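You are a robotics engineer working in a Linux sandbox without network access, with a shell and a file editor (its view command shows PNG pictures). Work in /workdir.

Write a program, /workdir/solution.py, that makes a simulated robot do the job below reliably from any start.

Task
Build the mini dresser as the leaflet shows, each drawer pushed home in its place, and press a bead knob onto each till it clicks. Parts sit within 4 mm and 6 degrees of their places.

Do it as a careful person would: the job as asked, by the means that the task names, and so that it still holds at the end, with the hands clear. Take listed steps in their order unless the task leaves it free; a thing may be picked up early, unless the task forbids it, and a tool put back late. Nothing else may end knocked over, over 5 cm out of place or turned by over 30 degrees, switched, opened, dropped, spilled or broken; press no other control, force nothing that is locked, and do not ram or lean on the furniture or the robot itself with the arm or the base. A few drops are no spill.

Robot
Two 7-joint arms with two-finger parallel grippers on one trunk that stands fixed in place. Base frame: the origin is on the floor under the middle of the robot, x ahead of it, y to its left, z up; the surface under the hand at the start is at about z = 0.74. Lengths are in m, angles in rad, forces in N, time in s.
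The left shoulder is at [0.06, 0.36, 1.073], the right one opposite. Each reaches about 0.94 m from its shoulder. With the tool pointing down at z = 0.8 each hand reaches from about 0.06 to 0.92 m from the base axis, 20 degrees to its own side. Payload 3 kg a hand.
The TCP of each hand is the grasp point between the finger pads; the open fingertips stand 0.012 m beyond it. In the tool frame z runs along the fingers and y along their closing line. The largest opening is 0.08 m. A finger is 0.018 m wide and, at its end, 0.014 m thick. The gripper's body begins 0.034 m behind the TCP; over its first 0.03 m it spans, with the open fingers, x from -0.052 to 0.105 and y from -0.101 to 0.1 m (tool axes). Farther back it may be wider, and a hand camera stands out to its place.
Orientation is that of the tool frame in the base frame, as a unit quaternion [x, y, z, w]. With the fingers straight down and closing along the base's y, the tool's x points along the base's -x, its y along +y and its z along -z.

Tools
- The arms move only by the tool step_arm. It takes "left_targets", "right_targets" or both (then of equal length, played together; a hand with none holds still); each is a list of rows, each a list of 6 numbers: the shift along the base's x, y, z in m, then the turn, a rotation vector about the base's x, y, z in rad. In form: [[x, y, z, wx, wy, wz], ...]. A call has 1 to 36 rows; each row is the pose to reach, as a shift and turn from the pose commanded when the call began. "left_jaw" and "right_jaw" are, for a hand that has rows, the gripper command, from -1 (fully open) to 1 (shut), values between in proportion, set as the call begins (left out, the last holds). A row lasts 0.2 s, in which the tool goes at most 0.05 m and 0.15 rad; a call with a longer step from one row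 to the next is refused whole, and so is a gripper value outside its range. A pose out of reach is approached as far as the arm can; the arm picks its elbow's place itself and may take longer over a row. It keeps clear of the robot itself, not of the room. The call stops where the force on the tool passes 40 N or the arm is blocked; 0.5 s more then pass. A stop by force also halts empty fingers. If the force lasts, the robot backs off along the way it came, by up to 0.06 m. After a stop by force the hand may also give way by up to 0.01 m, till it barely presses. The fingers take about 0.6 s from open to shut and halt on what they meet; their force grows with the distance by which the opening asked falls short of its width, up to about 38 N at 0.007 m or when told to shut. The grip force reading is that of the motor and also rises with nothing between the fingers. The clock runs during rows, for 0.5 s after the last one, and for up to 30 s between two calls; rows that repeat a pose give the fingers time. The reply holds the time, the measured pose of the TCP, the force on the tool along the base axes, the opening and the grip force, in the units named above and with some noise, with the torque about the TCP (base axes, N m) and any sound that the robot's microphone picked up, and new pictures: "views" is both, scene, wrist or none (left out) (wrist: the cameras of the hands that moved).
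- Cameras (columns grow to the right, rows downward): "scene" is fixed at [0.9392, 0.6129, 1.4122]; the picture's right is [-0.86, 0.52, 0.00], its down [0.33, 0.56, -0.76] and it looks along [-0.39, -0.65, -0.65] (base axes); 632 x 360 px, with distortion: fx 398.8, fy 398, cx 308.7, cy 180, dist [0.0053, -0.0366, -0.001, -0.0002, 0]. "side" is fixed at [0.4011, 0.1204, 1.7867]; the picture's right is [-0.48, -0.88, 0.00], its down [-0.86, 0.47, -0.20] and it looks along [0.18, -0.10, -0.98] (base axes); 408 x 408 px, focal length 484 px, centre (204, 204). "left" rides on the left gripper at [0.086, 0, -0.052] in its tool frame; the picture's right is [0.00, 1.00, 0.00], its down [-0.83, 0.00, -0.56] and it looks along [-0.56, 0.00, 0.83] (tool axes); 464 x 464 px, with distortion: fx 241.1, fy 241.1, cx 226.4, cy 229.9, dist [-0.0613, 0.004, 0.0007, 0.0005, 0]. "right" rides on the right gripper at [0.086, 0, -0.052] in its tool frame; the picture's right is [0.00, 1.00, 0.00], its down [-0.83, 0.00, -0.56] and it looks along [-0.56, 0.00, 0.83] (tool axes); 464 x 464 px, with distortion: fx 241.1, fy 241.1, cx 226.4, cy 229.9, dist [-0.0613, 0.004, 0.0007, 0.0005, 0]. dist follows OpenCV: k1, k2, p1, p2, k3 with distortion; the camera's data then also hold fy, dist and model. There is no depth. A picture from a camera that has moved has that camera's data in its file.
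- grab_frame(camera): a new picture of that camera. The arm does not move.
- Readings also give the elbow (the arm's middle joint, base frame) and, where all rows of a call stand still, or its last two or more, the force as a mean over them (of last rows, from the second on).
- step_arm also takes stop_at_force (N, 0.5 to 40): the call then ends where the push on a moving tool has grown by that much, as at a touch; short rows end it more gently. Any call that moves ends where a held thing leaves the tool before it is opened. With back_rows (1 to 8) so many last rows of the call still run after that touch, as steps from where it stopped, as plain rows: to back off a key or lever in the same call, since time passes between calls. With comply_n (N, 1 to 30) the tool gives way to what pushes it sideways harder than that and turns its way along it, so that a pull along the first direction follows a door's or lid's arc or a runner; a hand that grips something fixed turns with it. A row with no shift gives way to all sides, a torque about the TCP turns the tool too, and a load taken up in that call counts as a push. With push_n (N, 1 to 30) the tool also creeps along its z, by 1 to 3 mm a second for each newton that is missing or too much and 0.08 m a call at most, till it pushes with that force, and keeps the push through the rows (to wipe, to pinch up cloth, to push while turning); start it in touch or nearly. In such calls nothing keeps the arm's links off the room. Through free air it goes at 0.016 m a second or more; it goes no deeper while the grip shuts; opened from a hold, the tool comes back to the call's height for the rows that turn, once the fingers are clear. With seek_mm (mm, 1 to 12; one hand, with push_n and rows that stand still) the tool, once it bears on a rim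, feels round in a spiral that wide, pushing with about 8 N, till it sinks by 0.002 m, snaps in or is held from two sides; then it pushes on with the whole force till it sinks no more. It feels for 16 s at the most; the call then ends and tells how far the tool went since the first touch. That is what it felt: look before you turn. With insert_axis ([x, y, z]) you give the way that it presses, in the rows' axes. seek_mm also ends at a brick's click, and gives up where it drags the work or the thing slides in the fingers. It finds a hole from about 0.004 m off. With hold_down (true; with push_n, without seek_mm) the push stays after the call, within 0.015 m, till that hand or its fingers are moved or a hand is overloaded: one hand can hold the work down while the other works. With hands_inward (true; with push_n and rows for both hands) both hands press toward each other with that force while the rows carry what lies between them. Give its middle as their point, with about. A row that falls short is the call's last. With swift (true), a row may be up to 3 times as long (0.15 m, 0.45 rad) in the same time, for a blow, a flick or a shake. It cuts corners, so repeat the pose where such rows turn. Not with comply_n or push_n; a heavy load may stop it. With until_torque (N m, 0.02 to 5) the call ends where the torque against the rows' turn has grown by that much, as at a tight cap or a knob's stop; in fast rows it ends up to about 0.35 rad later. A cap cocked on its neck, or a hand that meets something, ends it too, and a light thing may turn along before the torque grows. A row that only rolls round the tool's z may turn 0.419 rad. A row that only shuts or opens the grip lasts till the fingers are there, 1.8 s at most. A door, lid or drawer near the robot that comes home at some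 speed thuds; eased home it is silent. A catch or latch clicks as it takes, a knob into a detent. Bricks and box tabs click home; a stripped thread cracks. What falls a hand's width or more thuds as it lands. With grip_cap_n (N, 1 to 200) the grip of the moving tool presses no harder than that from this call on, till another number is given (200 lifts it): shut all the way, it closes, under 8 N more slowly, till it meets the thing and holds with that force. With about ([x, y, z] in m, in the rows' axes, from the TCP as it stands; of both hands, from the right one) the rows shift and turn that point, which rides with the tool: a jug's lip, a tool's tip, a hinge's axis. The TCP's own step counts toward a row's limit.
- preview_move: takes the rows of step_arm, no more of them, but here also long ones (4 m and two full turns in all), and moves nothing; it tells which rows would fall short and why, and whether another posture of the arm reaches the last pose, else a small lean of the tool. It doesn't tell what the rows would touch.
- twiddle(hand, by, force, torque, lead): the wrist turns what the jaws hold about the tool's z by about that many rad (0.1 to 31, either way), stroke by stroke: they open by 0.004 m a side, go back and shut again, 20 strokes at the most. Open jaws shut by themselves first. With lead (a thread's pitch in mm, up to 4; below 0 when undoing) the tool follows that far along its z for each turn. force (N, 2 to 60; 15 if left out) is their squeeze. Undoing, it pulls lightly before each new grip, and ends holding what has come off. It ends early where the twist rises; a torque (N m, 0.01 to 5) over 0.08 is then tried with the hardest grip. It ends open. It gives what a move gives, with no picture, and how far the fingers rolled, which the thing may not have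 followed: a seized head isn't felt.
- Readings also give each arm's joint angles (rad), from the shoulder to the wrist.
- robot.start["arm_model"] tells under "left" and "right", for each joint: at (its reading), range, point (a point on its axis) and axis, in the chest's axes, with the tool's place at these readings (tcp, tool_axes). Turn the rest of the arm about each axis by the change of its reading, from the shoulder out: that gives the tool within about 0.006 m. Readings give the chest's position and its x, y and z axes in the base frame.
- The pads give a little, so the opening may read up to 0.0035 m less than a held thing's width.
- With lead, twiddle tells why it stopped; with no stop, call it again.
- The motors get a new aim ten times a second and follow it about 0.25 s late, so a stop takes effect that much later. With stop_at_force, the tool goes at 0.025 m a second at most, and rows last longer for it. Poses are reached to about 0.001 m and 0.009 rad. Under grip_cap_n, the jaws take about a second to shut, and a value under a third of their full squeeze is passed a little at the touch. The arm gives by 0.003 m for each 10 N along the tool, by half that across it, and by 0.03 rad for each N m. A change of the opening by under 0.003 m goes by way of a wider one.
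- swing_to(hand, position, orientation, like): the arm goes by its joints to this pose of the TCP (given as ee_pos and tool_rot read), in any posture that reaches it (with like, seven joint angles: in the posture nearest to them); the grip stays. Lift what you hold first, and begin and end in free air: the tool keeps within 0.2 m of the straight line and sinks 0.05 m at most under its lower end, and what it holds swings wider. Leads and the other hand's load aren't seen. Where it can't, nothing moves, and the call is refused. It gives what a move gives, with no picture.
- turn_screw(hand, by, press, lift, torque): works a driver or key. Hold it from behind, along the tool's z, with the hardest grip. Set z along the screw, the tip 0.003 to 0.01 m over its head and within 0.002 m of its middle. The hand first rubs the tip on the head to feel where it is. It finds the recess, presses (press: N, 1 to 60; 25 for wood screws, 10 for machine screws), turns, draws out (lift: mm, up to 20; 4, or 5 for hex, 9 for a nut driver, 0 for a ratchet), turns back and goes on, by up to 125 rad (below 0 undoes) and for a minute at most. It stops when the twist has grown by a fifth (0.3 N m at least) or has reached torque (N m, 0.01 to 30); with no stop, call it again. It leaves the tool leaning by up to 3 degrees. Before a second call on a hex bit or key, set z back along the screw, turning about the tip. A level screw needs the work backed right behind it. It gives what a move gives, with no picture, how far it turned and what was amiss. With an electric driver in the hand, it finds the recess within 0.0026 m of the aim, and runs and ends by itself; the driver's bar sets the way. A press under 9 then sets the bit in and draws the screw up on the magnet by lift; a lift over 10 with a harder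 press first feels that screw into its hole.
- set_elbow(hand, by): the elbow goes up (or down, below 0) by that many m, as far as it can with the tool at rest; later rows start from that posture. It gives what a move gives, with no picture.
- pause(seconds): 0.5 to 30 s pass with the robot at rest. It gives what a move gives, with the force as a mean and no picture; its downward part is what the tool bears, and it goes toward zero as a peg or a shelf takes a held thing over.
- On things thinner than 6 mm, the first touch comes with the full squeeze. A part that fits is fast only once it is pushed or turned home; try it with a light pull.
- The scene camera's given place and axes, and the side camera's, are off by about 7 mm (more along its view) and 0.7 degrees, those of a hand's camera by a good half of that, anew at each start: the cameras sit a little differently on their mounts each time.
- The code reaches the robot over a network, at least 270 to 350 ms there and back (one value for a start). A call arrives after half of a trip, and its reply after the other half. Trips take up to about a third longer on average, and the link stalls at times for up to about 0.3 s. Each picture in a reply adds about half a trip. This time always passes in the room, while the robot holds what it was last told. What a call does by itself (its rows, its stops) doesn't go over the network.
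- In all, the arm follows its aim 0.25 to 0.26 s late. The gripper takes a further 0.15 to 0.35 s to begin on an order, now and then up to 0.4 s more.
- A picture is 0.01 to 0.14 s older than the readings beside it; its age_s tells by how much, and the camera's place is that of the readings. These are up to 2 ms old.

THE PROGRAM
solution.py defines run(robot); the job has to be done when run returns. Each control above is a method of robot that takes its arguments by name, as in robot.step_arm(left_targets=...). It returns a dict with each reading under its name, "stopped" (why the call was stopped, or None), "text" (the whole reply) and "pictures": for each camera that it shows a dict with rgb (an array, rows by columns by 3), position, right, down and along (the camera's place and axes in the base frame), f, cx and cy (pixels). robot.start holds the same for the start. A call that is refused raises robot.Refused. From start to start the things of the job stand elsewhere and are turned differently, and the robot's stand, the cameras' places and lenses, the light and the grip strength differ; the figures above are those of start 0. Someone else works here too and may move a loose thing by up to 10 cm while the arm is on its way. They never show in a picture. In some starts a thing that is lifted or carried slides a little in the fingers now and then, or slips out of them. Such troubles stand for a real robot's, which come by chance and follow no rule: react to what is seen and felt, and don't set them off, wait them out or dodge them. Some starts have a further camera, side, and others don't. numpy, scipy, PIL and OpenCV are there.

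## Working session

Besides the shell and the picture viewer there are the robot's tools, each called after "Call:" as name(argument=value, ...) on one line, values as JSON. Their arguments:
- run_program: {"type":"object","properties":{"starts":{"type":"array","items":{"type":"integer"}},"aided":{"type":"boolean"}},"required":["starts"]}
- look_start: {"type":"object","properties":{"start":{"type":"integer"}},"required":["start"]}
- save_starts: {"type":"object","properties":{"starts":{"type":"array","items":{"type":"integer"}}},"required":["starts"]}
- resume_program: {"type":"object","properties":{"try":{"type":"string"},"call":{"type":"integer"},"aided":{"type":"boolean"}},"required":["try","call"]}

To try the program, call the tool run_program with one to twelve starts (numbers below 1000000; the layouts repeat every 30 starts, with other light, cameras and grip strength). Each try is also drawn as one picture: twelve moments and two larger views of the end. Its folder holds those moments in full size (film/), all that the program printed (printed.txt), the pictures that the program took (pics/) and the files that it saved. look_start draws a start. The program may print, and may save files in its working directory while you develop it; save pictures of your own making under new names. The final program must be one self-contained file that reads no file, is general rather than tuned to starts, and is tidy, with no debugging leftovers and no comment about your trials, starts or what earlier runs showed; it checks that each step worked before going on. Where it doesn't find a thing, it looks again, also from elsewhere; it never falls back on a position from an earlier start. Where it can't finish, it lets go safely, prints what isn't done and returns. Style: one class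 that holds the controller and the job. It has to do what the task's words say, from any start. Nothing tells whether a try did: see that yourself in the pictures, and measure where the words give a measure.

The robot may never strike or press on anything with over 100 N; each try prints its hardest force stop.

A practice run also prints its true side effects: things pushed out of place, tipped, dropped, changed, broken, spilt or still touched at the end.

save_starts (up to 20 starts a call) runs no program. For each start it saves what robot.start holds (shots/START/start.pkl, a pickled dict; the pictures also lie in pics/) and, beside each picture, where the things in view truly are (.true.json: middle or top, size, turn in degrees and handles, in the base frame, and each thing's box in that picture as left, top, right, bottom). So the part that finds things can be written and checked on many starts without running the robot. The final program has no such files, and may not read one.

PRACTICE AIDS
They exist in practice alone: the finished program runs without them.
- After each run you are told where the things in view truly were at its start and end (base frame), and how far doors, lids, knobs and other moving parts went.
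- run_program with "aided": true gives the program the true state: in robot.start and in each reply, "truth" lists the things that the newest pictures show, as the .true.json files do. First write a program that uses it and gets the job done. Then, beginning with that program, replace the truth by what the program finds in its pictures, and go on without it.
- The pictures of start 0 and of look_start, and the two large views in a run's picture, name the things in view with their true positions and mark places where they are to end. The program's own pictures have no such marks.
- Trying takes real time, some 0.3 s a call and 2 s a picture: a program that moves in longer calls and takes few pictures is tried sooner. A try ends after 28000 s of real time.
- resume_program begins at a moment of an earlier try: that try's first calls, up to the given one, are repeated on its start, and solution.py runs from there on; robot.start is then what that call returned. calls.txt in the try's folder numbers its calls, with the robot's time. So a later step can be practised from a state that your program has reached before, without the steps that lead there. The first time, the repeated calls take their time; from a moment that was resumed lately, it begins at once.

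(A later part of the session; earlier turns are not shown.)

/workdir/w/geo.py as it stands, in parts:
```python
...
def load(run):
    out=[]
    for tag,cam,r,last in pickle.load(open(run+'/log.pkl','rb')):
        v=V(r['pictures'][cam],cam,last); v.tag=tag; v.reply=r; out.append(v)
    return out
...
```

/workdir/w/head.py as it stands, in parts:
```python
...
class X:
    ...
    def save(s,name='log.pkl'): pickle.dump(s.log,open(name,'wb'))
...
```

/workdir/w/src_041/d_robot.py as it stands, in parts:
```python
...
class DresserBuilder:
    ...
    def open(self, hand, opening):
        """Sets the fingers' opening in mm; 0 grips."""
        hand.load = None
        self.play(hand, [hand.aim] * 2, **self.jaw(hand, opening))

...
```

View /workdir/w/ends042.png

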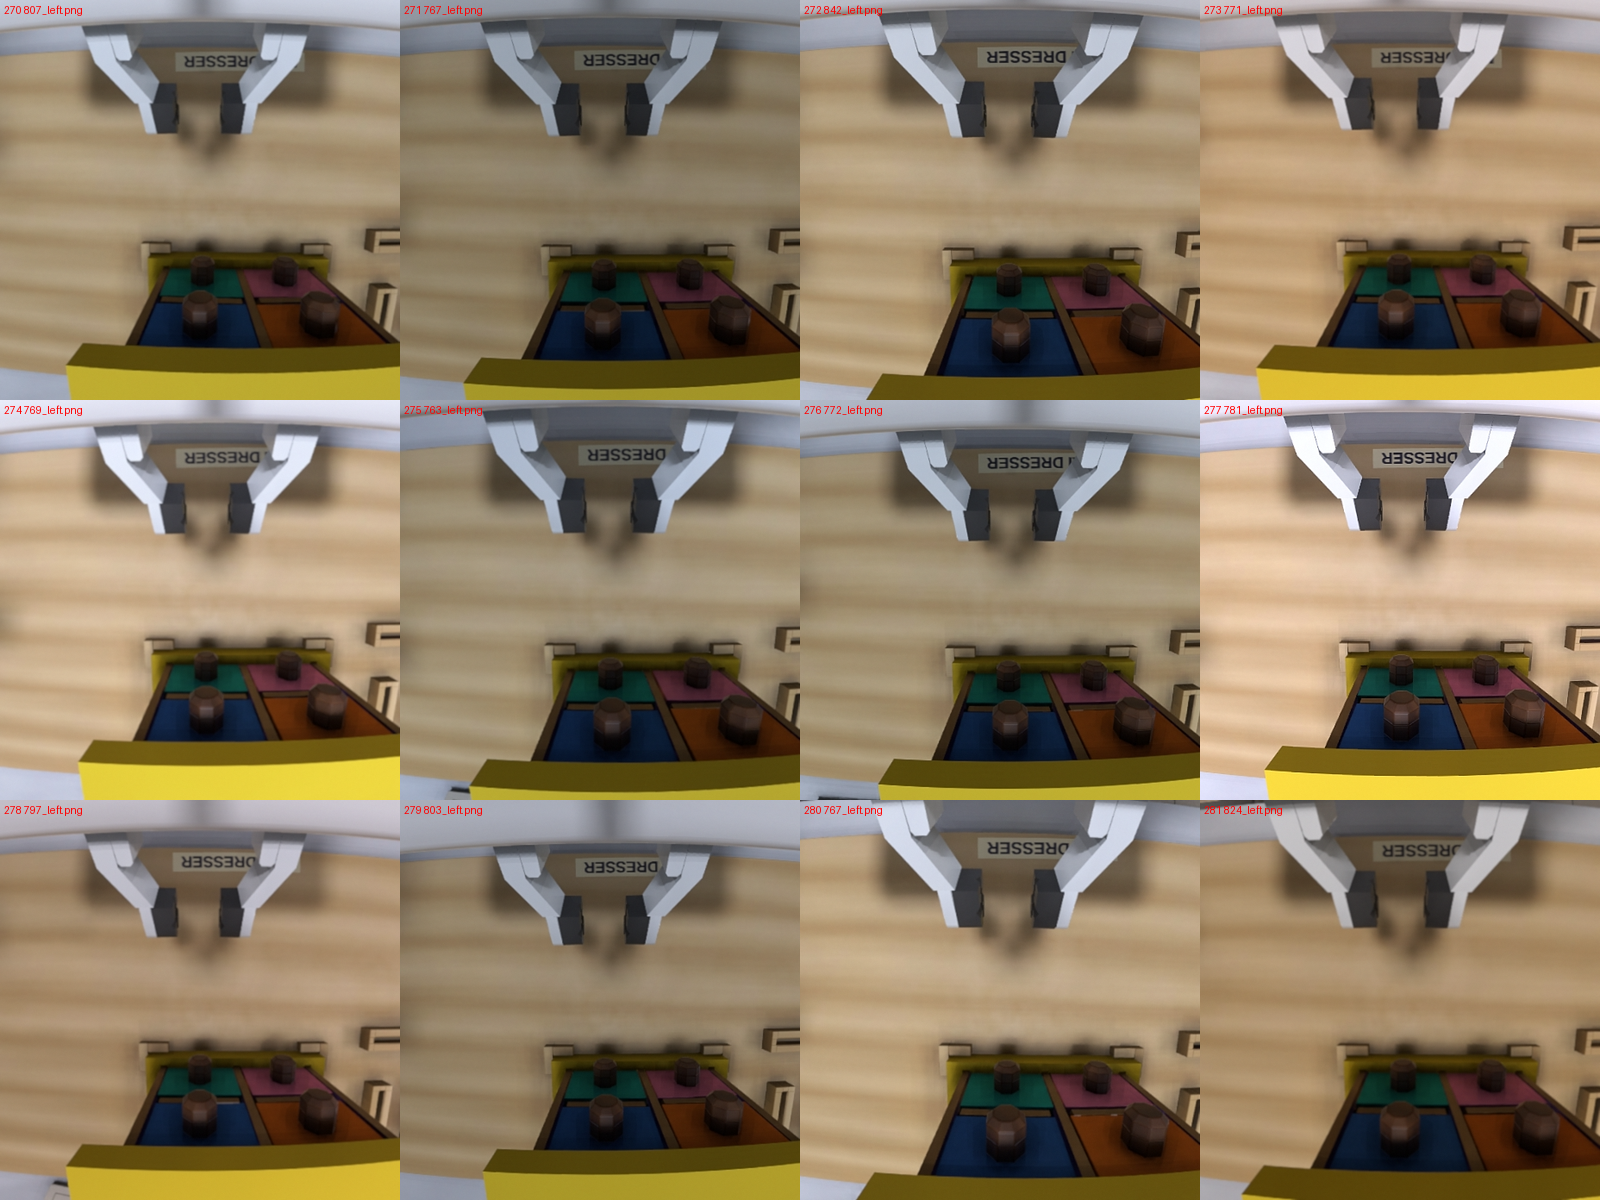

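```bash
cd /workdir && python - <<'E'
import glob, json, numpy as np, cv2
from PIL import Image, ImageDraw
O={0:(685,-5),1:(585,45),2:(535,45),4:(585,95),7:(535,95)}
L={270:(0.902,0.056,-94),271:(0.81,0.109,-83),272:(0.743,0.083,-87),274:(0.806,0.149,-95),277:(0.739,0.159,-89)}
tiles=[]
for s,(x,y,t) in list(L.items())[:4]:
    c=np.array([x,y,0.873]); best=[]
    for f in sorted(glob.glob(f'runs/042_start{s}/pics/*.json')):
        d=json.load(open(f))
        if 'position' not in d: continue
        R=np.array([d['right'],d['down'],d['along']]); p=R@(c-np.array(d['position']))
        if p[2]>0.1 and abs(p[0]/p[2])<0.7 and -0.8<p[1]/p[2]<0.45 and d['position'][0]<x-0.15:
            best.append((np.linalg.norm(p),f))
    best.sort(); print(s,best[:3])
    if best: tiles.append(Image.open(best[0][1].replace('.json','.png')).convert('RGB').resize((700,700),Image.LANCZOS))
W=Image.new('RGB',(1400,1400))
for i,t in enumerate(tiles): W.paste(t,(i%2*700,i//2*700))
W.save('w/leaf042.png')
E
ls w/*.png; ls pics | head
```

```text
270 [(np.float64(0.575460972415535), 'runs/042_start270/pics/321_right.json'), (np.float64(0.5755636397660358), 'runs/042_start270/pics/308_right.json'), (np.float64(0.5755636397660358), 'runs/042_start270/pics/330_right.json')]
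271 [(np.float64(0.4255033160552442), 'runs/042_start271/pics/000_left.json'), (np.float64(0.556229517180735), 'runs/042_start271/pics/286_right.json'), (np.float64(0.556229517180735), 'runs/042_start271/pics/294_right.json')]
272 [(np.float64(0.4274416639653679), 'runs/042_start272/pics/000_left.json'), (np.float64(0.5138244865238845), 'runs/042_start272/pics/337_right.json'), (np.float64(0.5138316843066326), 'runs/042_start272/pics/346_right.json')]
274 [(np.float64(0.3917214850759542), 'runs/042_start274/pics/000_left.json'), (np.float64(0.5469241562327581), 'runs/042_start274/pics/299_right.json'), (np.float64(0.5469252377389252), 'runs/042_start274/pics/307_right.json')]
w/a.png
w/b.png
w/c.png
w/ends042.png
w/leaf042.png
w/m0.png
w/m1.png
w/m2.png
w/o.png
```

View /workdir/w/leaf042.png

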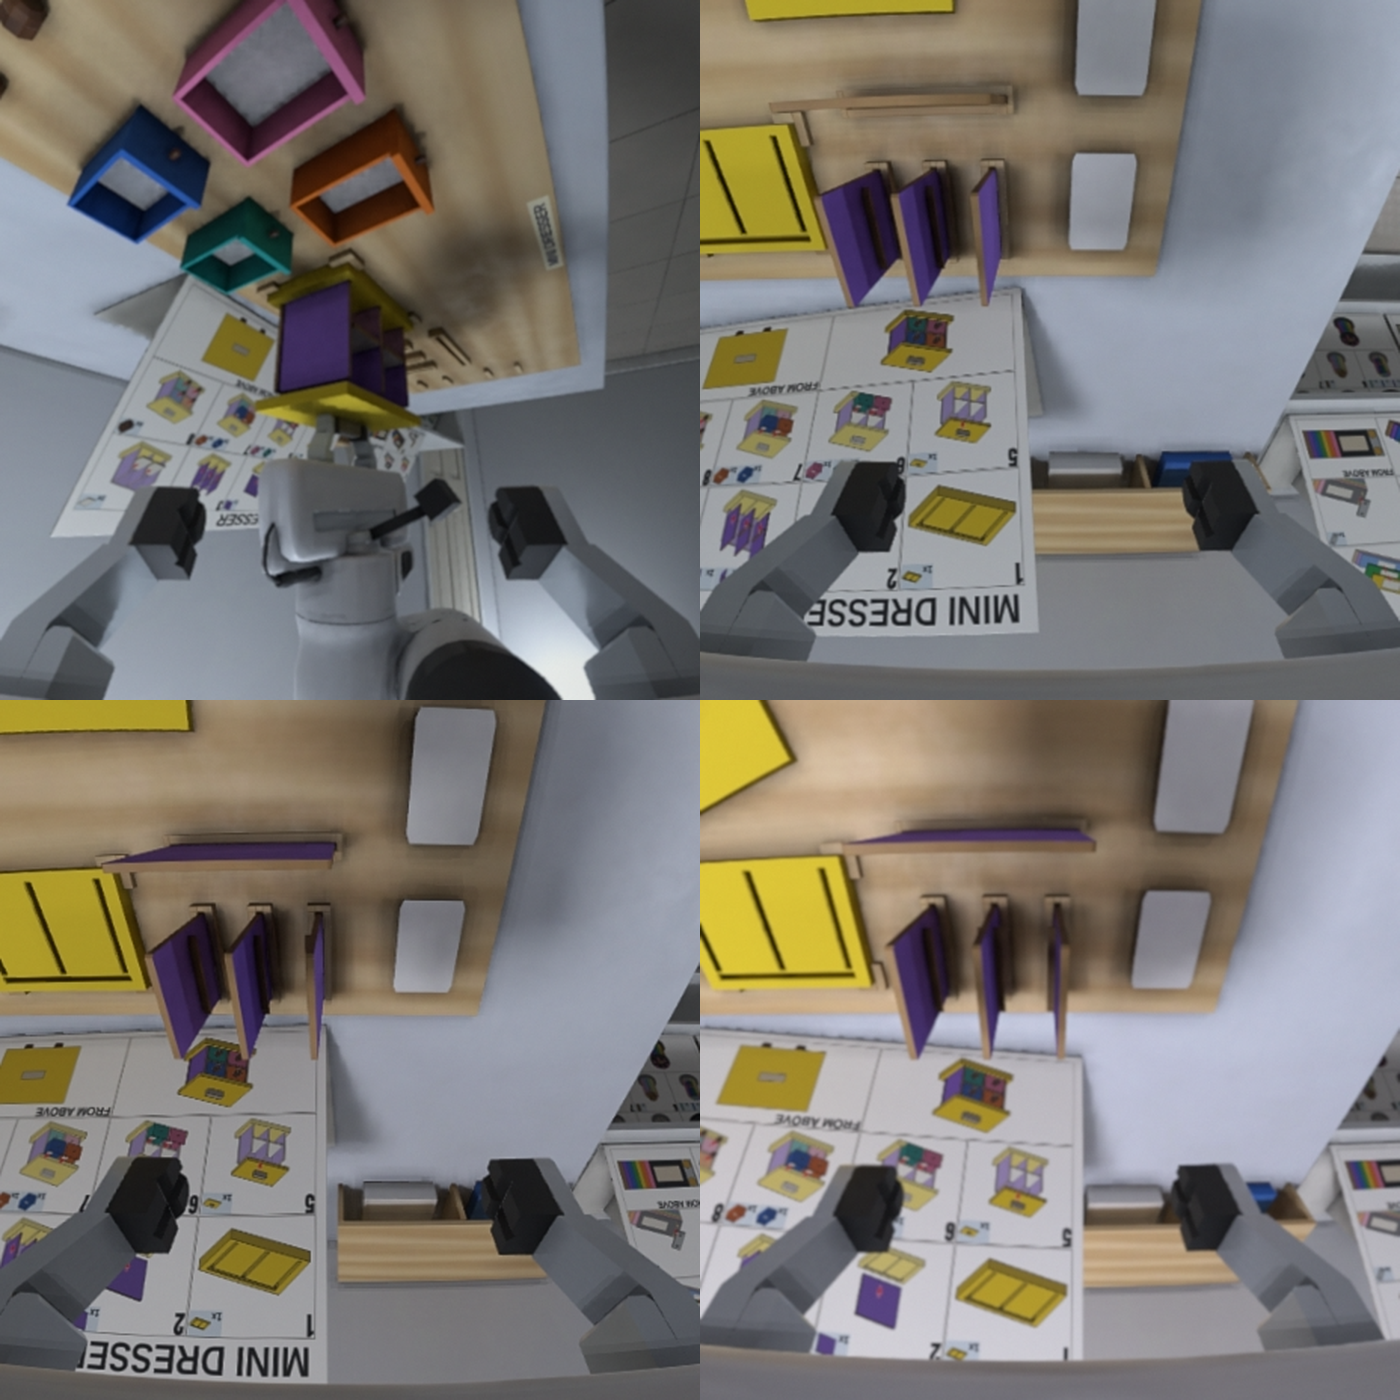

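Call:
run_program(starts=[282,283,284,285,286,287,288,289,290,291,292,293])

```text
start 282: the program ran to its end; ended at 1138 s after 714 calls; force stops 0; side effects: none; picture: runs/043_start282/film.png
truly, at the start (base frame, m): side panel middle [0.66, 0.332, 0.805], turned 0.0 degrees; middle panel middle [0.66, 0.285, 0.805], turned 0.0 degrees; side panel middle [0.66, 0.238, 0.805], turned -180.0 degrees; wide panel middle [0.57, 0.285, 0.805], turned -90.0 degrees; card shelf middle [0.65, 0.43, 0.759], turned -90.0 degrees; card shelf middle [0.525, 0.43, 0.759], turned -90.0 degrees; dresser top middle [0.463, 0.21, 0.761], turned 143.0 degrees; card drawer middle [0.518, -0.15, 0.769], turned -90.0 degrees; card drawer middle [0.643, -0.06, 0.769], turned -90.0 degrees; card drawer middle [0.518, -0.06, 0.769], turned -90.0 degrees; card drawer middle [0.643, -0.15, 0.769], turned -90.0 degrees; bead knob middle [0.661, -0.24, 0.756], turned -90.0 degrees; bead knob middle [0.601, -0.24, 0.756], turned -90.0 degrees; bead knob middle [0.541, -0.24, 0.756], turned -90.0 degrees; bead knob middle [0.481, -0.24, 0.756], turned -90.0 degrees; mini dresser board middle [0.565, 0.095, 0.75], turned -90.0 degrees
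truly, at the end (base frame, m): side panel middle [0.631, 0.152, 0.809], turned 0.0 degrees; middle panel middle [0.631, 0.095, 0.809], turned 0.0 degrees; side panel middle [0.631, 0.037, 0.809], turned -180.0 degrees; wide panel middle [0.678, 0.094, 0.809], turned -90.0 degrees; card shelf middle [0.633, 0.125, 0.812], turned -90.0 degrees; card shelf middle [0.633, 0.064, 0.812], turned -90.0 degrees; dresser top middle [0.637, 0.094, 0.872], turned -90.0 degrees; card drawer middle [0.629, 0.125, 0.787], turned -90.0 degrees; card drawer middle [0.629, 0.064, 0.787], turned -90.0 degrees; card drawer middle [0.63, 0.124, 0.836], turned -90.0 degrees; card drawer middle [0.63, 0.064, 0.836], turned -91.0 degrees; bead knob middle [0.583, 0.064, 0.836], turned -91.0 degrees; bead knob middle [0.582, 0.064, 0.787], turned -90.0 degrees; bead knob middle [0.583, 0.124, 0.836], turned -90.0 degrees; bead knob middle [0.582, 0.125, 0.787], turned -90.0 degrees; mini dresser board middle [0.565, 0.095, 0.75], turned -90.0 degrees
The dresser is built.

start 283: the program ran to its end; ended at 1169 s after 733 calls; force stops 0; side effects: none; picture: runs/043_start283/film.png
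truly, at the start (base frame, m): side panel middle [0.61, 0.182, 0.805], turned 0.0 degrees; middle panel middle [0.61, 0.135, 0.805], turned 0.0 degrees; side panel middle [0.61, 0.088, 0.805], turned -180.0 degrees; wide panel middle [0.52, 0.135, 0.805], turned -90.0 degrees; card shelf middle [0.6, 0.28, 0.759], turned -90.0 degrees; card shelf middle [0.475, 0.28, 0.759], turned -90.0 degrees; dresser top middle [0.422, 0.135, 0.761], turned -90.0 degrees; card drawer middle [0.468, -0.3, 0.769], turned -90.0 degrees; card drawer middle [0.593, -0.21, 0.769], turned -90.0 degrees; card drawer middle [0.468, -0.21, 0.769], turned -90.0 degrees; card drawer middle [0.593, -0.3, 0.769], turned -90.0 degrees; bead knob middle [0.612, -0.39, 0.756], turned -90.0 degrees; bead knob middle [0.552, -0.39, 0.756], turned -90.0 degrees; bead knob middle [0.492, -0.39, 0.756], turned -90.0 degrees; bead knob middle [0.432, -0.39, 0.756], turned -90.0 degrees; grooved plinth middle [0.585, -0.055, 0.757], turned -90.0 degrees
truly, at the end (base frame, m): side panel middle [0.581, 0.004, 0.809], turned 0.0 degrees; middle panel middle [0.581, -0.054, 0.809], turned 0.0 degrees; side panel middle [0.581, -0.113, 0.809], turned -180.0 degrees; wide panel middle [0.628, -0.054, 0.809], turned -90.0 degrees; card shelf middle [0.583, -0.024, 0.812], turned -90.0 degrees; card shelf middle [0.584, -0.085, 0.812], turned 90.0 degrees; dresser top middle [0.587, -0.055, 0.872], turned -90.0 degrees; card drawer middle [0.58, -0.024, 0.787], turned -90.0 degrees; card drawer middle [0.58, -0.084, 0.787], turned -90.0 degrees; card drawer middle [0.58, -0.025, 0.836], turned -91.0 degrees; card drawer middle [0.581, -0.085, 0.836], turned -90.0 degrees; bead knob middle [0.534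, -0.085, 0.836], turned -90.0 degrees; bead knob middle [0.533, -0.024, 0.836], turned -91.0 degrees; bead knob middle [0.533, -0.084, 0.787], turned -90.0 degrees; bead knob middle [0.533, -0.024, 0.787], turned -90.0 degrees; mini dresser board middle [0.515, -0.055, 0.75], turned -90.0 degrees
The dresser is built.

start 284: the program ran to its end; ended at 1412 s after 892 calls; force stops 0; side effects: none; picture: runs/043_start284/film.png
truly, at the start (base frame, m): side panel middle [0.61, 0.232, 0.805], turned 0.0 degrees; middle panel middle [0.61, 0.185, 0.805], turned 0.0 degrees; side panel middle [0.61, 0.138, 0.805], turned -180.0 degrees; wide panel middle [0.52, 0.185, 0.805], turned -90.0 degrees; card shelf middle [0.6, 0.33, 0.759], turned -90.0 degrees; card shelf middle [0.475, 0.33, 0.759], turned -90.0 degrees; dresser top middle [0.422, 0.185, 0.761], turned -90.0 degrees; card drawer middle [0.468, -0.25, 0.769], turned -90.0 degrees; card drawer middle [0.593, -0.16, 0.769], turned -90.0 degrees; card drawer middle [0.468, -0.16, 0.769], turned -90.0 degrees; card drawer middle [0.593, -0.25, 0.769], turned -90.0 degrees; bead knob middle [0.612, -0.34, 0.756], turned -90.0 degrees; bead knob middle [0.552, -0.34, 0.756], turned -90.0 degrees; bead knob middle [0.492, -0.34, 0.756], turned -90.0 degrees; bead knob middle [0.432, -0.34, 0.756], turned -90.0 degrees; grooved plinth middle [0.585, -0.005, 0.757], turned -90.0 degrees
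truly, at the end (base frame, m): side panel middle [0.581, 0.054, 0.809], turned 0.0 degrees; middle panel middle [0.581, -0.004, 0.809], turned 0.0 degrees; side panel middle [0.581, -0.062, 0.809], turned -180.0 degrees; wide panel middle [0.628, -0.004, 0.809], turned -90.0 degrees; card shelf middle [0.584, 0.027, 0.812], turned -90.0 degrees; card shelf middle [0.584, -0.034, 0.812], turned 90.0 degrees; dresser top middle [0.587, -0.003, 0.872], turned -90.0 degrees; card drawer middle [0.579, 0.026, 0.787], turned -90.0 degrees; card drawer middle [0.58, -0.034, 0.787], turned -90.0 degrees; card drawer middle [0.58, 0.027, 0.836], turned -90.0 degrees; card drawer middle [0.581, -0.033, 0.836], turned -90.0 degrees; bead knob middle [0.534, -0.033, 0.836], turned -90.0 degrees; bead knob middle [0.533, -0.034, 0.787], turned -90.0 degrees; bead knob middle [0.533, 0.027, 0.836], turned -90.0 degrees; bead knob middle [0.533, 0.026, 0.787], turned -90.0 degrees; mini dresser board middle [0.515, -0.005, 0.75], turned -90.0 degrees
pink drawer: the pink drawer does not go into its bay
pink drawer: the pink drawer lay where it could not be gripped
The dresser is built.

start 285: the program ran to its end; ended at 1182 s after 745 calls; force stops 0; side effects: none; picture: runs/043_start285/film.png
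truly, at the start (base frame, m): side panel middle [0.71, 0.282, 0.805], turned 0.0 degrees; middle panel middle [0.71, 0.235, 0.805], turned 0.0 degrees; side panel middle [0.71, 0.188, 0.805], turned -180.0 degrees; wide panel middle [0.62, 0.235, 0.805], turned -90.0 degrees; card shelf middle [0.7, 0.38, 0.759], turned -90.0 degrees; card shelf middle [0.575, 0.38, 0.759], turned -90.0 degrees; dresser top middle [0.525, 0.035, 0.761], turned 119.0 degrees; card drawer middle [0.568, -0.2, 0.769], turned -90.0 degrees; card drawer middle [0.693, -0.11, 0.769], turned -90.0 degrees; card drawer middle [0.568, -0.11, 0.769], turned -90.0 degrees; card drawer middle [0.693, -0.2, 0.769], turned -90.0 degrees; bead knob middle [0.712, -0.29, 0.756], turned -90.0 degrees; bead knob middle [0.652, -0.29, 0.756], turned -90.0 degrees; bead knob middle [0.592, -0.29, 0.756], turned -90.0 degrees; bead knob middle [0.532, -0.29, 0.756], turned -90.0 degrees; mini dresser leaflet middle [0.898, -0.067, 0.873], turned -89.0 degrees
truly, at the end (base frame, m): side panel middle [0.681, 0.103, 0.809], turned 0.0 degrees; middle panel middle [0.681, 0.045, 0.809], turned 0.0 degrees; side panel middle [0.681, -0.013, 0.809], turned -180.0 degrees; wide panel middle [0.728, 0.045, 0.809], turned -90.0 degrees; card shelf middle [0.683, 0.076, 0.812], turned -91.0 degrees; card shelf middle [0.683, 0.015, 0.813], turned -90.0 degrees; dresser top middle [0.687, 0.046, 0.872], turned -90.0 degrees; card drawer middle [0.679, 0.075, 0.787], turned -90.0 degrees; card drawer middle [0.679, 0.015, 0.787], turned -90.0 degrees; card drawer middle [0.68, 0.076, 0.836], turned -91.0 degrees; card drawer middle [0.681, 0.015, 0.836], turned -90.0 degrees; bead knob middle [0.634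, 0.015, 0.836], turned -90.0 degrees; bead knob middle [0.632, 0.015, 0.787], turned -90.0 degrees; bead knob middle [0.633, 0.076, 0.836], turned -91.0 degrees; bead knob middle [0.632, 0.076, 0.787], turned -90.0 degrees; mini dresser board middle [0.615, 0.045, 0.75], turned -90.0 degrees
The dresser is built.

start 286: the program ran to its end; ended at 1227 s after 809 calls; force stops 0; side effects: none; picture: runs/043_start286/film.png
truly, at the start (base frame, m): side panel middle [0.61, 0.332, 0.805], turned 0.0 degrees; middle panel middle [0.61, 0.285, 0.805], turned 0.0 degrees; side panel middle [0.61, 0.238, 0.805], turned -180.0 degrees; wide panel middle [0.52, 0.285, 0.805], turned -90.0 degrees; card shelf middle [0.6, 0.43, 0.759], turned -90.0 degrees; card shelf middle [0.475, 0.43, 0.759], turned -90.0 degrees; dresser top middle [0.415, 0.246, 0.761], turned -129.0 degrees; card drawer middle [0.468, -0.15, 0.769], turned -90.0 degrees; card drawer middle [0.593, -0.06, 0.769], turned -90.0 degrees; card drawer middle [0.468, -0.06, 0.769], turned -90.0 degrees; card drawer middle [0.593, -0.15, 0.769], turned -90.0 degrees; bead knob middle [0.612, -0.24, 0.756], turned -90.0 degrees; bead knob middle [0.552, -0.24, 0.756], turned -90.0 degrees; bead knob middle [0.492, -0.24, 0.756], turned -90.0 degrees; bead knob middle [0.432, -0.24, 0.756], turned -90.0 degrees; mini dresser board middle [0.515, 0.095, 0.75], turned -90.0 degrees
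truly, at the end (base frame, m): side panel middle [0.581, 0.154, 0.809], turned 0.0 degrees; middle panel middle [0.581, 0.096, 0.809], turned 0.0 degrees; side panel middle [0.581, 0.038, 0.809], turned -180.0 degrees; wide panel middle [0.628, 0.096, 0.809], turned -90.0 degrees; card shelf middle [0.583, 0.127, 0.813], turned -90.0 degrees; card shelf middle [0.584, 0.065, 0.812], turned 90.0 degrees; dresser top middle [0.587, 0.096, 0.872], turned -90.0 degrees; card drawer middle [0.58, 0.126, 0.787], turned -90.0 degrees; card drawer middle [0.58, 0.066, 0.787], turned -90.0 degrees; card drawer middle [0.581, 0.127, 0.836], turned -90.0 degrees; card drawer middle [0.581, 0.066, 0.836], turned -90.0 degrees; bead knob middle [0.534, 0.127, 0.836], turned -90.0 degrees; bead knob middle [0.533, 0.066, 0.787], turned -90.0 degrees; bead knob middle [0.534, 0.066, 0.836], turned -90.0 degrees; bead knob middle [0.533, 0.126, 0.787], turned -90.0 degrees; mini dresser board middle [0.515, 0.095, 0.75], turned -90.0 degrees
teal drawer: the left arm was stopped
teal drawer: the teal drawer is not seen in its place
The dresser is built.

start 287: the program ran to its end; ended at 1074 s after 687 calls; force stops 0; side effects: none; picture: runs/043_start287/film.png
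truly, at the start (base frame, m): side panel middle [0.71, 0.282, 0.805], turned 0.0 degrees; middle panel middle [0.71, 0.235, 0.805], turned 0.0 degrees; side panel middle [0.71, 0.188, 0.805], turned -180.0 degrees; wide panel middle [0.62, 0.235, 0.805], turned -90.0 degrees; card shelf middle [0.7, 0.38, 0.759], turned -90.0 degrees; card shelf middle [0.575, 0.38, 0.759], turned -90.0 degrees; dresser top middle [0.509, 0.191, 0.761], turned 31.0 degrees; card drawer middle [0.568, -0.2, 0.769], turned -90.0 degrees; card drawer middle [0.693, -0.11, 0.769], turned -90.0 degrees; card drawer middle [0.568, -0.11, 0.769], turned -90.0 degrees; card drawer middle [0.693, -0.2, 0.769], turned -90.0 degrees; bead knob middle [0.712, -0.29, 0.756], turned -90.0 degrees; bead knob middle [0.652, -0.29, 0.756], turned -90.0 degrees; bead knob middle [0.592, -0.29, 0.756], turned -90.0 degrees; bead knob middle [0.532, -0.29, 0.756], turned -90.0 degrees; grooved plinth middle [0.685, 0.045, 0.757], turned -90.0 degrees
truly, at the end (base frame, m): side panel middle [0.681, 0.103, 0.809], turned 0.0 degrees; middle panel middle [0.681, 0.046, 0.809], turned 0.0 degrees; side panel middle [0.681, -0.013, 0.809], turned 180.0 degrees; wide panel middle [0.728, 0.046, 0.809], turned -90.0 degrees; card shelf middle [0.683, 0.076, 0.812], turned -90.0 degrees; card shelf middle [0.684, 0.015, 0.812], turned -90.0 degrees; dresser top middle [0.687, 0.046, 0.872], turned -90.0 degrees; card drawer middle [0.679, 0.075, 0.787], turned -91.0 degrees; card drawer middle [0.679, 0.015, 0.787], turned -90.0 degrees; card drawer middle [0.68, 0.076, 0.836], turned -91.0 degrees; card drawer middle [0.68, 0.015, 0.836], turned -90.0 degrees; bead knob middle [0.634, 0.015, 0.836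], turned -90.0 degrees; bead knob middle [0.633, 0.076, 0.836], turned -91.0 degrees; bead knob middle [0.633, 0.015, 0.787], turned -90.0 degrees; bead knob middle [0.632, 0.076, 0.787], turned -91.0 degrees; mini dresser board middle [0.615, 0.045, 0.75], turned -90.0 degrees
The dresser is built.

start 288: the program ran to its end; ended at 1164 s after 757 calls; force stops 0; side effects: none; picture: runs/043_start288/film.png
truly, at the start (base frame, m): side panel middle [0.66, 0.282, 0.805], turned 0.0 degrees; middle panel middle [0.66, 0.235, 0.805], turned 0.0 degrees; side panel middle [0.66, 0.188, 0.805], turned -180.0 degrees; wide panel middle [0.57, 0.235, 0.805], turned -90.0 degrees; card shelf middle [0.65, 0.38, 0.759], turned -90.0 degrees; card shelf middle [0.525, 0.38, 0.759], turned -90.0 degrees; dresser top middle [0.472, 0.235, 0.761], turned -90.0 degrees; card drawer middle [0.518, -0.2, 0.769], turned -90.0 degrees; card drawer middle [0.643, -0.11, 0.769], turned -90.0 degrees; card drawer middle [0.518, -0.11, 0.769], turned -90.0 degrees; card drawer middle [0.643, -0.2, 0.769], turned -90.0 degrees; bead knob middle [0.661, -0.29, 0.756], turned -90.0 degrees; bead knob middle [0.601, -0.29, 0.756], turned -90.0 degrees; bead knob middle [0.541, -0.29, 0.756], turned -90.0 degrees; bead knob middle [0.481, -0.29, 0.756], turned -90.0 degrees; mini dresser board middle [0.565, 0.045, 0.75], turned -90.0 degrees
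truly, at the end (base frame, m): side panel middle [0.631, 0.102, 0.809], turned 0.0 degrees; middle panel middle [0.631, 0.045, 0.809], turned 0.0 degrees; side panel middle [0.631, -0.013, 0.809], turned -180.0 degrees; wide panel middle [0.678, 0.045, 0.809], turned -90.0 degrees; card shelf middle [0.633, 0.075, 0.812], turned -90.0 degrees; card shelf middle [0.633, 0.014, 0.812], turned -90.0 degrees; dresser top middle [0.636, 0.045, 0.872], turned -90.0 degrees; card drawer middle [0.629, 0.075, 0.787], turned -90.0 degrees; card drawer middle [0.629, 0.013, 0.787], turned -91.0 degrees; card drawer middle [0.63, 0.075, 0.836], turned -90.0 degrees; card drawer middle [0.63, 0.015, 0.836], turned -90.0 degrees; bead knob middle [0.583, 0.015, 0.836], turned -90.0 degrees; bead knob middle [0.583, 0.075, 0.836], turned -90.0 degrees; bead knob middle [0.582, 0.014, 0.787], turned -91.0 degrees; bead knob middle [0.583, 0.075, 0.787], turned -90.0 degrees; mini dresser board middle [0.565, 0.045, 0.75], turned -90.0 degrees
pink drawer: the pink drawer has slid in the fingers
The dresser is built.

start 289: the program ran to its end; ended at 1212 s after 763 calls; force stops 0; side effects: none; picture: runs/043_start289/film.png
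truly, at the start (base frame, m): side panel middle [0.56, 0.282, 0.805], turned 0.0 degrees; middle panel middle [0.56, 0.235, 0.805], turned 0.0 degrees; side panel middle [0.56, 0.188, 0.805], turned -180.0 degrees; wide panel middle [0.47, 0.235, 0.805], turned -90.0 degrees; card shelf middle [0.55, 0.38, 0.759], turned -90.0 degrees; card shelf middle [0.425, 0.38, 0.759], turned -90.0 degrees; dresser top middle [0.372, 0.235, 0.761], turned -90.0 degrees; card drawer middle [0.418, -0.2, 0.769], turned -90.0 degrees; card drawer middle [0.543, -0.11, 0.769], turned -90.0 degrees; card drawer middle [0.418, -0.11, 0.769], turned -90.0 degrees; card drawer middle [0.543, -0.2, 0.769], turned -90.0 degrees; bead knob middle [0.561, -0.29, 0.756], turned -90.0 degrees; bead knob middle [0.501, -0.29, 0.756], turned -90.0 degrees; bead knob middle [0.441, -0.29, 0.756], turned -90.0 degrees; bead knob middle [0.381, -0.29, 0.756], turned -90.0 degrees; grooved plinth middle [0.535, 0.045, 0.757], turned -90.0 degrees
truly, at the end (base frame, m): side panel middle [0.531, 0.103, 0.809], turned 0.0 degrees; middle panel middle [0.531, 0.045, 0.809], turned 0.0 degrees; side panel middle [0.531, -0.014, 0.809], turned -180.0 degrees; wide panel middle [0.578, 0.045, 0.809], turned -90.0 degrees; card shelf middle [0.533, 0.076, 0.812], turned -90.0 degrees; card shelf middle [0.533, 0.014, 0.813], turned 90.0 degrees; dresser top middle [0.537, 0.044, 0.872], turned -90.0 degrees; card drawer middle [0.529, 0.076, 0.787], turned -90.0 degrees; card drawer middle [0.529, 0.014, 0.787], turned -90.0 degrees; card drawer middle [0.53, 0.076, 0.836], turned -90.0 degrees; card drawer middle [0.53, 0.013, 0.836], turned -90.0 degrees; bead knob middle [0.484, 0.013,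 0.836], turned -90.0 degrees; bead knob middle [0.482, 0.014, 0.787], turned -90.0 degrees; bead knob middle [0.483, 0.076, 0.836], turned -90.0 degrees; bead knob middle [0.482, 0.076, 0.787], turned -90.0 degrees; mini dresser board middle [0.465, 0.045, 0.75], turned -90.0 degrees
The dresser is built.

start 290: the program ran to its end; ended at 1216 s after 760 calls; force stops 0; side effects: none; picture: runs/043_start290/film.png
truly, at the start (base frame, m): side panel middle [0.66, 0.332, 0.805], turned 0.0 degrees; middle panel middle [0.66, 0.285, 0.805], turned 0.0 degrees; side panel middle [0.66, 0.238, 0.805], turned -180.0 degrees; wide panel middle [0.57, 0.285, 0.805], turned -90.0 degrees; card shelf middle [0.65, 0.43, 0.759], turned -90.0 degrees; card shelf middle [0.525, 0.43, 0.759], turned -90.0 degrees; dresser top middle [0.459, 0.254, 0.761], turned -146.0 degrees; card drawer middle [0.518, -0.15, 0.769], turned -90.0 degrees; card drawer middle [0.643, -0.06, 0.769], turned -90.0 degrees; card drawer middle [0.518, -0.06, 0.769], turned -90.0 degrees; card drawer middle [0.643, -0.15, 0.769], turned -90.0 degrees; bead knob middle [0.661, -0.24, 0.756], turned -90.0 degrees; bead knob middle [0.601, -0.24, 0.756], turned -90.0 degrees; bead knob middle [0.541, -0.24, 0.756], turned -90.0 degrees; bead knob middle [0.481, -0.24, 0.756], turned -90.0 degrees; mini dresser board middle [0.565, 0.095, 0.75], turned -90.0 degrees
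truly, at the end (base frame, m): side panel middle [0.631, 0.153, 0.809], turned 0.0 degrees; middle panel middle [0.631, 0.096, 0.809], turned 0.0 degrees; side panel middle [0.631, 0.037, 0.809], turned 180.0 degrees; wide panel middle [0.678, 0.095, 0.809], turned -90.0 degrees; card shelf middle [0.633, 0.126, 0.812], turned -90.0 degrees; card shelf middle [0.634, 0.065, 0.812], turned -91.0 degrees; dresser top middle [0.637, 0.096, 0.872], turned -90.0 degrees; card drawer middle [0.629, 0.126, 0.787], turned -91.0 degrees; card drawer middle [0.63, 0.065, 0.787], turned -90.0 degrees; card drawer middle [0.63, 0.126, 0.836], turned -90.0 degrees; card drawer middle [0.631, 0.065, 0.836], turned -90.0 degrees; bead knob middle [0.584, 0.065, 0.836], turned -90.0 degrees; bead knob middle [0.583, 0.065, 0.787], turned -90.0 degrees; bead knob middle [0.584, 0.126, 0.836], turned -90.0 degrees; bead knob middle [0.583, 0.126, 0.787], turned -91.0 degrees; mini dresser board middle [0.565, 0.095, 0.75], turned -90.0 degrees
orange drawer: the orange drawer is not home
The dresser is built.

start 291: the program ran to its end; ended at 1148 s after 716 calls; force stops 0; side effects: none; picture: runs/043_start291/film.png
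truly, at the start (base frame, m): side panel middle [0.76, 0.182, 0.805], turned 0.0 degrees; middle panel middle [0.76, 0.135, 0.805], turned 0.0 degrees; side panel middle [0.76, 0.088, 0.805], turned -180.0 degrees; wide panel middle [0.67, 0.135, 0.805], turned -90.0 degrees; card shelf middle [0.75, 0.28, 0.759], turned -90.0 degrees; card shelf middle [0.625, 0.28, 0.759], turned -90.0 degrees; dresser top middle [0.551, 0.151, 0.761], turned -103.0 degrees; card drawer middle [0.618, -0.3, 0.769], turned -90.0 degrees; card drawer middle [0.743, -0.21, 0.769], turned -90.0 degrees; card drawer middle [0.618, -0.21, 0.769], turned -90.0 degrees; card drawer middle [0.743, -0.3, 0.769], turned -90.0 degrees; bead knob middle [0.761, -0.39, 0.756], turned -90.0 degrees; bead knob middle [0.701, -0.39, 0.756], turned -90.0 degrees; bead knob middle [0.641, -0.39, 0.756], turned -90.0 degrees; bead knob middle [0.581, -0.39, 0.756], turned -90.0 degrees; mini dresser board middle [0.665, -0.055, 0.75], turned -90.0 degrees
truly, at the end (base frame, m): side panel middle [0.731, 0.003, 0.809], turned 0.0 degrees; middle panel middle [0.731, -0.055, 0.809], turned 0.0 degrees; side panel middle [0.731, -0.113, 0.809], turned 180.0 degrees; wide panel middle [0.778, -0.055, 0.809], turned -90.0 degrees; card shelf middle [0.733, -0.024, 0.812], turned -90.0 degrees; card shelf middle [0.733, -0.085, 0.813], turned -90.0 degrees; dresser top middle [0.737, -0.054, 0.872], turned -90.0 degrees; card drawer middle [0.729, -0.025, 0.787], turned -90.0 degrees; card drawer middle [0.729, -0.086, 0.787], turned -90.0 degrees; card drawer middle [0.73, -0.025, 0.836], turned -90.0 degrees; card drawer middle [0.73, -0.085, 0.836], turned -90.0 degrees; bead knob middle [0.683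, -0.024, 0.836], turned -90.0 degrees; bead knob middle [0.682, -0.086, 0.787], turned -90.0 degrees; bead knob middle [0.683, -0.085, 0.836], turned -90.0 degrees; bead knob middle [0.682, -0.025, 0.787], turned -90.0 degrees; mini dresser board middle [0.665, -0.055, 0.75], turned -90.0 degrees
The dresser is built.

start 292: the program ran to its end; ended at 1240 s after 763 calls; force stops 0; side effects: none; picture: runs/043_start292/film.png
truly, at the start (base frame, m): side panel middle [0.56, 0.282, 0.805], turned 0.0 degrees; middle panel middle [0.56, 0.235, 0.805], turned 0.0 degrees; side panel middle [0.56, 0.188, 0.805], turned -180.0 degrees; wide panel middle [0.47, 0.235, 0.805], turned -90.0 degrees; card shelf middle [0.55, 0.38, 0.759], turned -90.0 degrees; card shelf middle [0.425, 0.38, 0.759], turned -90.0 degrees; dresser top middle [0.411, 0.016, 0.761], turned -94.0 degrees; card drawer middle [0.418, -0.2, 0.769], turned -90.0 degrees; card drawer middle [0.543, -0.11, 0.769], turned -90.0 degrees; card drawer middle [0.418, -0.11, 0.769], turned -90.0 degrees; card drawer middle [0.543, -0.2, 0.769], turned -90.0 degrees; bead knob middle [0.562, -0.29, 0.756], turned -90.0 degrees; bead knob middle [0.502, -0.29, 0.756], turned -90.0 degrees; bead knob middle [0.442, -0.29, 0.756], turned -90.0 degrees; bead knob middle [0.382, -0.29, 0.756], turned -90.0 degrees; grooved plinth middle [0.535, 0.045, 0.757], turned -90.0 degrees
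truly, at the end (base frame, m): side panel middle [0.531, 0.103, 0.809], turned 0.0 degrees; middle panel middle [0.531, 0.045, 0.809], turned 0.0 degrees; side panel middle [0.531, -0.013, 0.809], turned -180.0 degrees; wide panel middle [0.578, 0.045, 0.809], turned -90.0 degrees; card shelf middle [0.532, 0.076, 0.812], turned -90.0 degrees; card shelf middle [0.534, 0.016, 0.813], turned 90.0 degrees; dresser top middle [0.537, 0.045, 0.872], turned -90.0 degrees; card drawer middle [0.529, 0.075, 0.787], turned -90.0 degrees; card drawer middle [0.529, 0.015, 0.787], turned -90.0 degrees; card drawer middle [0.53, 0.075, 0.836], turned -90.0 degrees; card drawer middle [0.531, 0.016, 0.836], turned -90.0 degrees; bead knob middle [0.483, 0.075, 0.836], turned -90.0 degrees; bead knob middle [0.482, 0.015, 0.787], turned -90.0 degrees; bead knob middle [0.484, 0.016, 0.836], turned -90.0 degrees; bead knob middle [0.482, 0.075, 0.787], turned -90.0 degrees; grooved plinth middle [0.536, 0.045, 0.757], turned -90.0 degrees
pink drawer: the pink drawer has slid in the fingers
The dresser is built.

start 293: the program ran to its end; ended at 1206 s after 741 calls; force stops 0; side effects: none; picture: runs/043_start293/film.png
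truly, at the start (base frame, m): side panel middle [0.71, 0.282, 0.805], turned 0.0 degrees; middle panel middle [0.71, 0.235, 0.805], turned 0.0 degrees; side panel middle [0.71, 0.188, 0.805], turned -180.0 degrees; wide panel middle [0.62, 0.235, 0.805], turned -90.0 degrees; card shelf middle [0.7, 0.38, 0.759], turned -90.0 degrees; card shelf middle [0.575, 0.38, 0.759], turned -90.0 degrees; dresser top middle [0.492, 0.251, 0.761], turned -80.0 degrees; card drawer middle [0.568, -0.2, 0.769], turned -90.0 degrees; card drawer middle [0.693, -0.11, 0.769], turned -90.0 degrees; card drawer middle [0.568, -0.11, 0.769], turned -90.0 degrees; card drawer middle [0.693, -0.2, 0.769], turned -90.0 degrees; bead knob middle [0.712, -0.29, 0.756], turned -90.0 degrees; bead knob middle [0.652, -0.29, 0.756], turned -90.0 degrees; bead knob middle [0.592, -0.29, 0.756], turned -90.0 degrees; bead knob middle [0.532, -0.29, 0.756], turned -90.0 degrees; mini dresser board middle [0.615, 0.045, 0.75], turned -90.0 degrees
truly, at the end (base frame, m): side panel middle [0.681, 0.104, 0.809], turned 0.0 degrees; middle panel middle [0.681, 0.046, 0.809], turned 0.0 degrees; side panel middle [0.681, -0.012, 0.809], turned 180.0 degrees; wide panel middle [0.728, 0.045, 0.809], turned -90.0 degrees; card shelf middle [0.683, 0.076, 0.813], turned -90.0 degrees; card shelf middle [0.684, 0.015, 0.812], turned 90.0 degrees; dresser top middle [0.687, 0.046, 0.872], turned -90.0 degrees; card drawer middle [0.679, 0.076, 0.787], turned -90.0 degrees; card drawer middle [0.679, 0.015, 0.787], turned -90.0 degrees; card drawer middle [0.68, 0.076, 0.836], turned -90.0 degrees; card drawer middle [0.68, 0.015, 0.836], turned -90.0 degrees; bead knob middle [0.634, 0.015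, 0.836], turned -90.0 degrees; bead knob middle [0.633, 0.015, 0.787], turned -90.0 degrees; bead knob middle [0.633, 0.076, 0.836], turned -90.0 degrees; bead knob middle [0.633, 0.076, 0.787], turned -90.0 degrees; mini dresser board middle [0.615, 0.045, 0.75], turned -90.0 degrees
The dresser is built.
```

```bash
cd /workdir/runs && head -c 900 043_start286/calls.txt; echo; grep -n -i "stop" 043_start286/calls.txt | grep -v "stop_at_force" | head -10 | cut -c1-400; wc 043_start286/calls.txt
```

```text
1 2.1 s step_arm
2 2.4 s grab_frame
3 5.2 s step_arm
4 5.5 s grab_frame
5 11.3 s step_arm
6 16.6 s step_arm
7 17.8 s step_arm
8 19.6 s step_arm
9 19.9 s grab_frame
10 23.5 s step_arm
11 23.8 s grab_frame
12 26.8 s step_arm
13 27.1 s grab_frame
14 31.7 s step_arm
15 32.0 s grab_frame
16 36.7 s step_arm
17 39.8 s step_arm
18 40.1 s grab_frame
19 43.7 s step_arm
20 44.0 s grab_frame
21 47.0 s step_arm
22 47.3 s grab_frame
23 51.9 s step_arm
24 52.2 s grab_frame
25 56.8 s step_arm
26 57.1 s grab_frame
27 60.9 s step_arm
28 61.2 s grab_frame
29 67.8 s step_arm
30 68.1 s preview_move
31 71.7 s step_arm
32 72.0 s grab_frame
33 72.5 s preview_move
34 73.8 s step_arm
35 76.5 s step_arm
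36 78.4 s step_arm
37 79.4 s step_arm
38 80.8 s step_arm
39 82.4 s step_arm
40 83.5 s step_arm
41 85.1 s step_arm
42 86.7 s step_arm
43 88.3 s step_arm
44 90.0 s step_arm
45 91.6 s step_arm
46 93.2 s step_arm
47 94
  809  3236 17396 043_start286/calls.txt
```

```bash
cd /workdir/runs && cat > ../w/t41.py <<'E'
import sys,glob,json,numpy as np
run,ox,oy,a,b=sys.argv[1],*map(float,sys.argv[2:6])
T={int(l.split()[0]):float(l.split()[1]) for l in open(f'/workdir/runs/{run}/calls.txt')}
for f in sorted(glob.glob(f'/workdir/runs/{run}/pics/*.json')):
    n=int(f.split('/')[-1].split('_')[0])
    if a<=n<=b:
        d=json.load(open(f)); print(f.split('/')[-1][:-5],np.round(np.array(d['position'])*1000-(ox,oy,766)).astype(int),end='; ')
print()
E
python ../w/t41.py 043_start286 585 95 300 600; python ../w/t41.py 043_start284 585 -5 300 560; python ../w/t41.py 043_start290 635 95 400 560
```

```text
301_left [-86   1 200]; 303_right [-142 -336  232]; 315_left [-85  -1 187]; 316_right [-142 -336  232]; 327_left [-86  -2 187]; 328_right [-142 -336  232]; 333_left [-85   0 220]; 334_right [-142 -336  232]; 341_right [-151 -240  241]; 344_right [-192 -243  138]; 361_left [-162   -2  168]; 371_left [-120   32  122]; 396_left [-117   32  123]; 400_right [-193 -155  138]; 416_right [ -25 -231  150]; 434_left [-162    0  168]; 443_left [-120  -29  123]; 460_left [-120  -29  122]; 510_left [-119  -29  122]; 511_left [-119  -29  122]; 542_left [-117  -29  121]; 546_right [-192 -245  139]; 564_left [-162   -1  168]; 573_left [-123   31  172]; 599_left [-116   30  161]; 
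304_left [-87   1 219]; 305_right [-140 -337  231]; 312_right [-152 -240  241]; 315_right [ -75 -322  152]; 335_left [-163    1  168]; 344_left [-119   31  122]; 348_left [-118   34  123]; 353_left [-118   33  121]; 357_left [-120   32  124]; 361_left [-119   32  120]; 365_left [-121   32  122]; 370_left [-120   31  124]; 374_left [-120   33  121]; 378_left [-120   32  121]; 382_left [-121   32  124]; 386_left [-122   29  123]; 391_left [-121   30  120]; 395_left [-119   32  124]; 399_left [-120   36  121]; 412_right [-235   -2  138]; 429_left [-161    3  167]; 438_right [-229    1  138]; 458_left [-186    0  166]; 468_left [-121   32  123]; 494_left [-114   30  122]; 498_right [-193 -154  140]; 514_right [ -26 -231  150]; 531_left [-162    2  165]; 541_left [-122  -27  124]; 
404_left [-162    3  165]; 414_left [-123  -30  124]; 418_left [-127  -30  122]; 444_left [-115  -31  122]; 448_right [-199 -245  132]; 466_left [-162   -2  169]; 475_left [-122   30  172]; 501_left [-118   31  161]; 502_left [-118   31  161]; 523_left [-116   30  160]; 527_right [ -73 -246  132]; 545_left [-163    1  168]; 554_left [-120  -30  170]; 
```

```bash
cd /workdir/runs && cat > ../w/mm.py <<'E'
import sys
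from PIL import Image, ImageDraw
items=sys.argv[1:]; tiles=[]; run=None
for a in items:
    if 'start' in a: run=a; continue
    f=f'/workdir/runs/{run}/pics/{a[:-1].zfill(3)}_{"left" if a[-1]=="l" else "right"}.png'
    im=Image.open(f).convert('RGB').point(lambda v:int(255*(v/255)**0.7)); ImageDraw.Draw(im).text((4,4),run+' '+a,fill=(255,0,0)); tiles.append(im)
c=3; w=max(t.width for t in tiles); W=Image.new('RGB',(c*w,-(-len(tiles)//c)*w))
for i,t in enumerate(tiles): W.paste(t,(i%c*w,i//c*w))
W.save('/workdir/w/o.png')
E
python ../w/mm.py 043_start286 443l 460l 510l 043_start284 344l 357l 399l 412r 429l 468l; sed -n 440,512p 043_start286/calls.txt | awk '{printf "%s:%s%s ", $1,$2,($4=="step_arm"?"":"("$4")")}'
```

```text
440:694.0 441:695.4 442:696.6 443:697.8 444:699.0 445:700.2 446:701.6 447:702.9 448:704.1 449:705.3 450:706.5 451:707.7 452:709.1 453:710.3 454:711.5 455:712.9 456:714.5 457:716.3 458:717.5 459:717.8(grab_frame) 460:718.6(grab_frame) 461:720.7 462:722.8 463:724.0 464:725.2 465:726.4 466:728.0 467:729.2 468:730.4 469:731.6 470:732.8 471:734.5 472:735.7 473:736.9 474:738.1 475:739.3 476:740.9 477:742.1 478:743.3 479:744.5 480:745.8 481:747.0 482:748.2 483:749.4 484:750.6 485:751.8 486:753.0 487:754.6 488:756.2 489:757.7 490:758.0(grab_frame) 491:761.6 492:761.9(preview_move) 493:763.8 494:764.1(grab_frame) 495:764.6(preview_move) 496:765.7 497:768.5 498:770.3 499:771.3 500:773.4 501:774.6 502:775.0(preview_move) 503:777.6 504:779.6 505:781.6 506:783.4 507:785.0 508:788.3 509:788.6(preview_move) 510:791.7 511:792.0(grab_frame) 512:792.5(preview_move) 
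```

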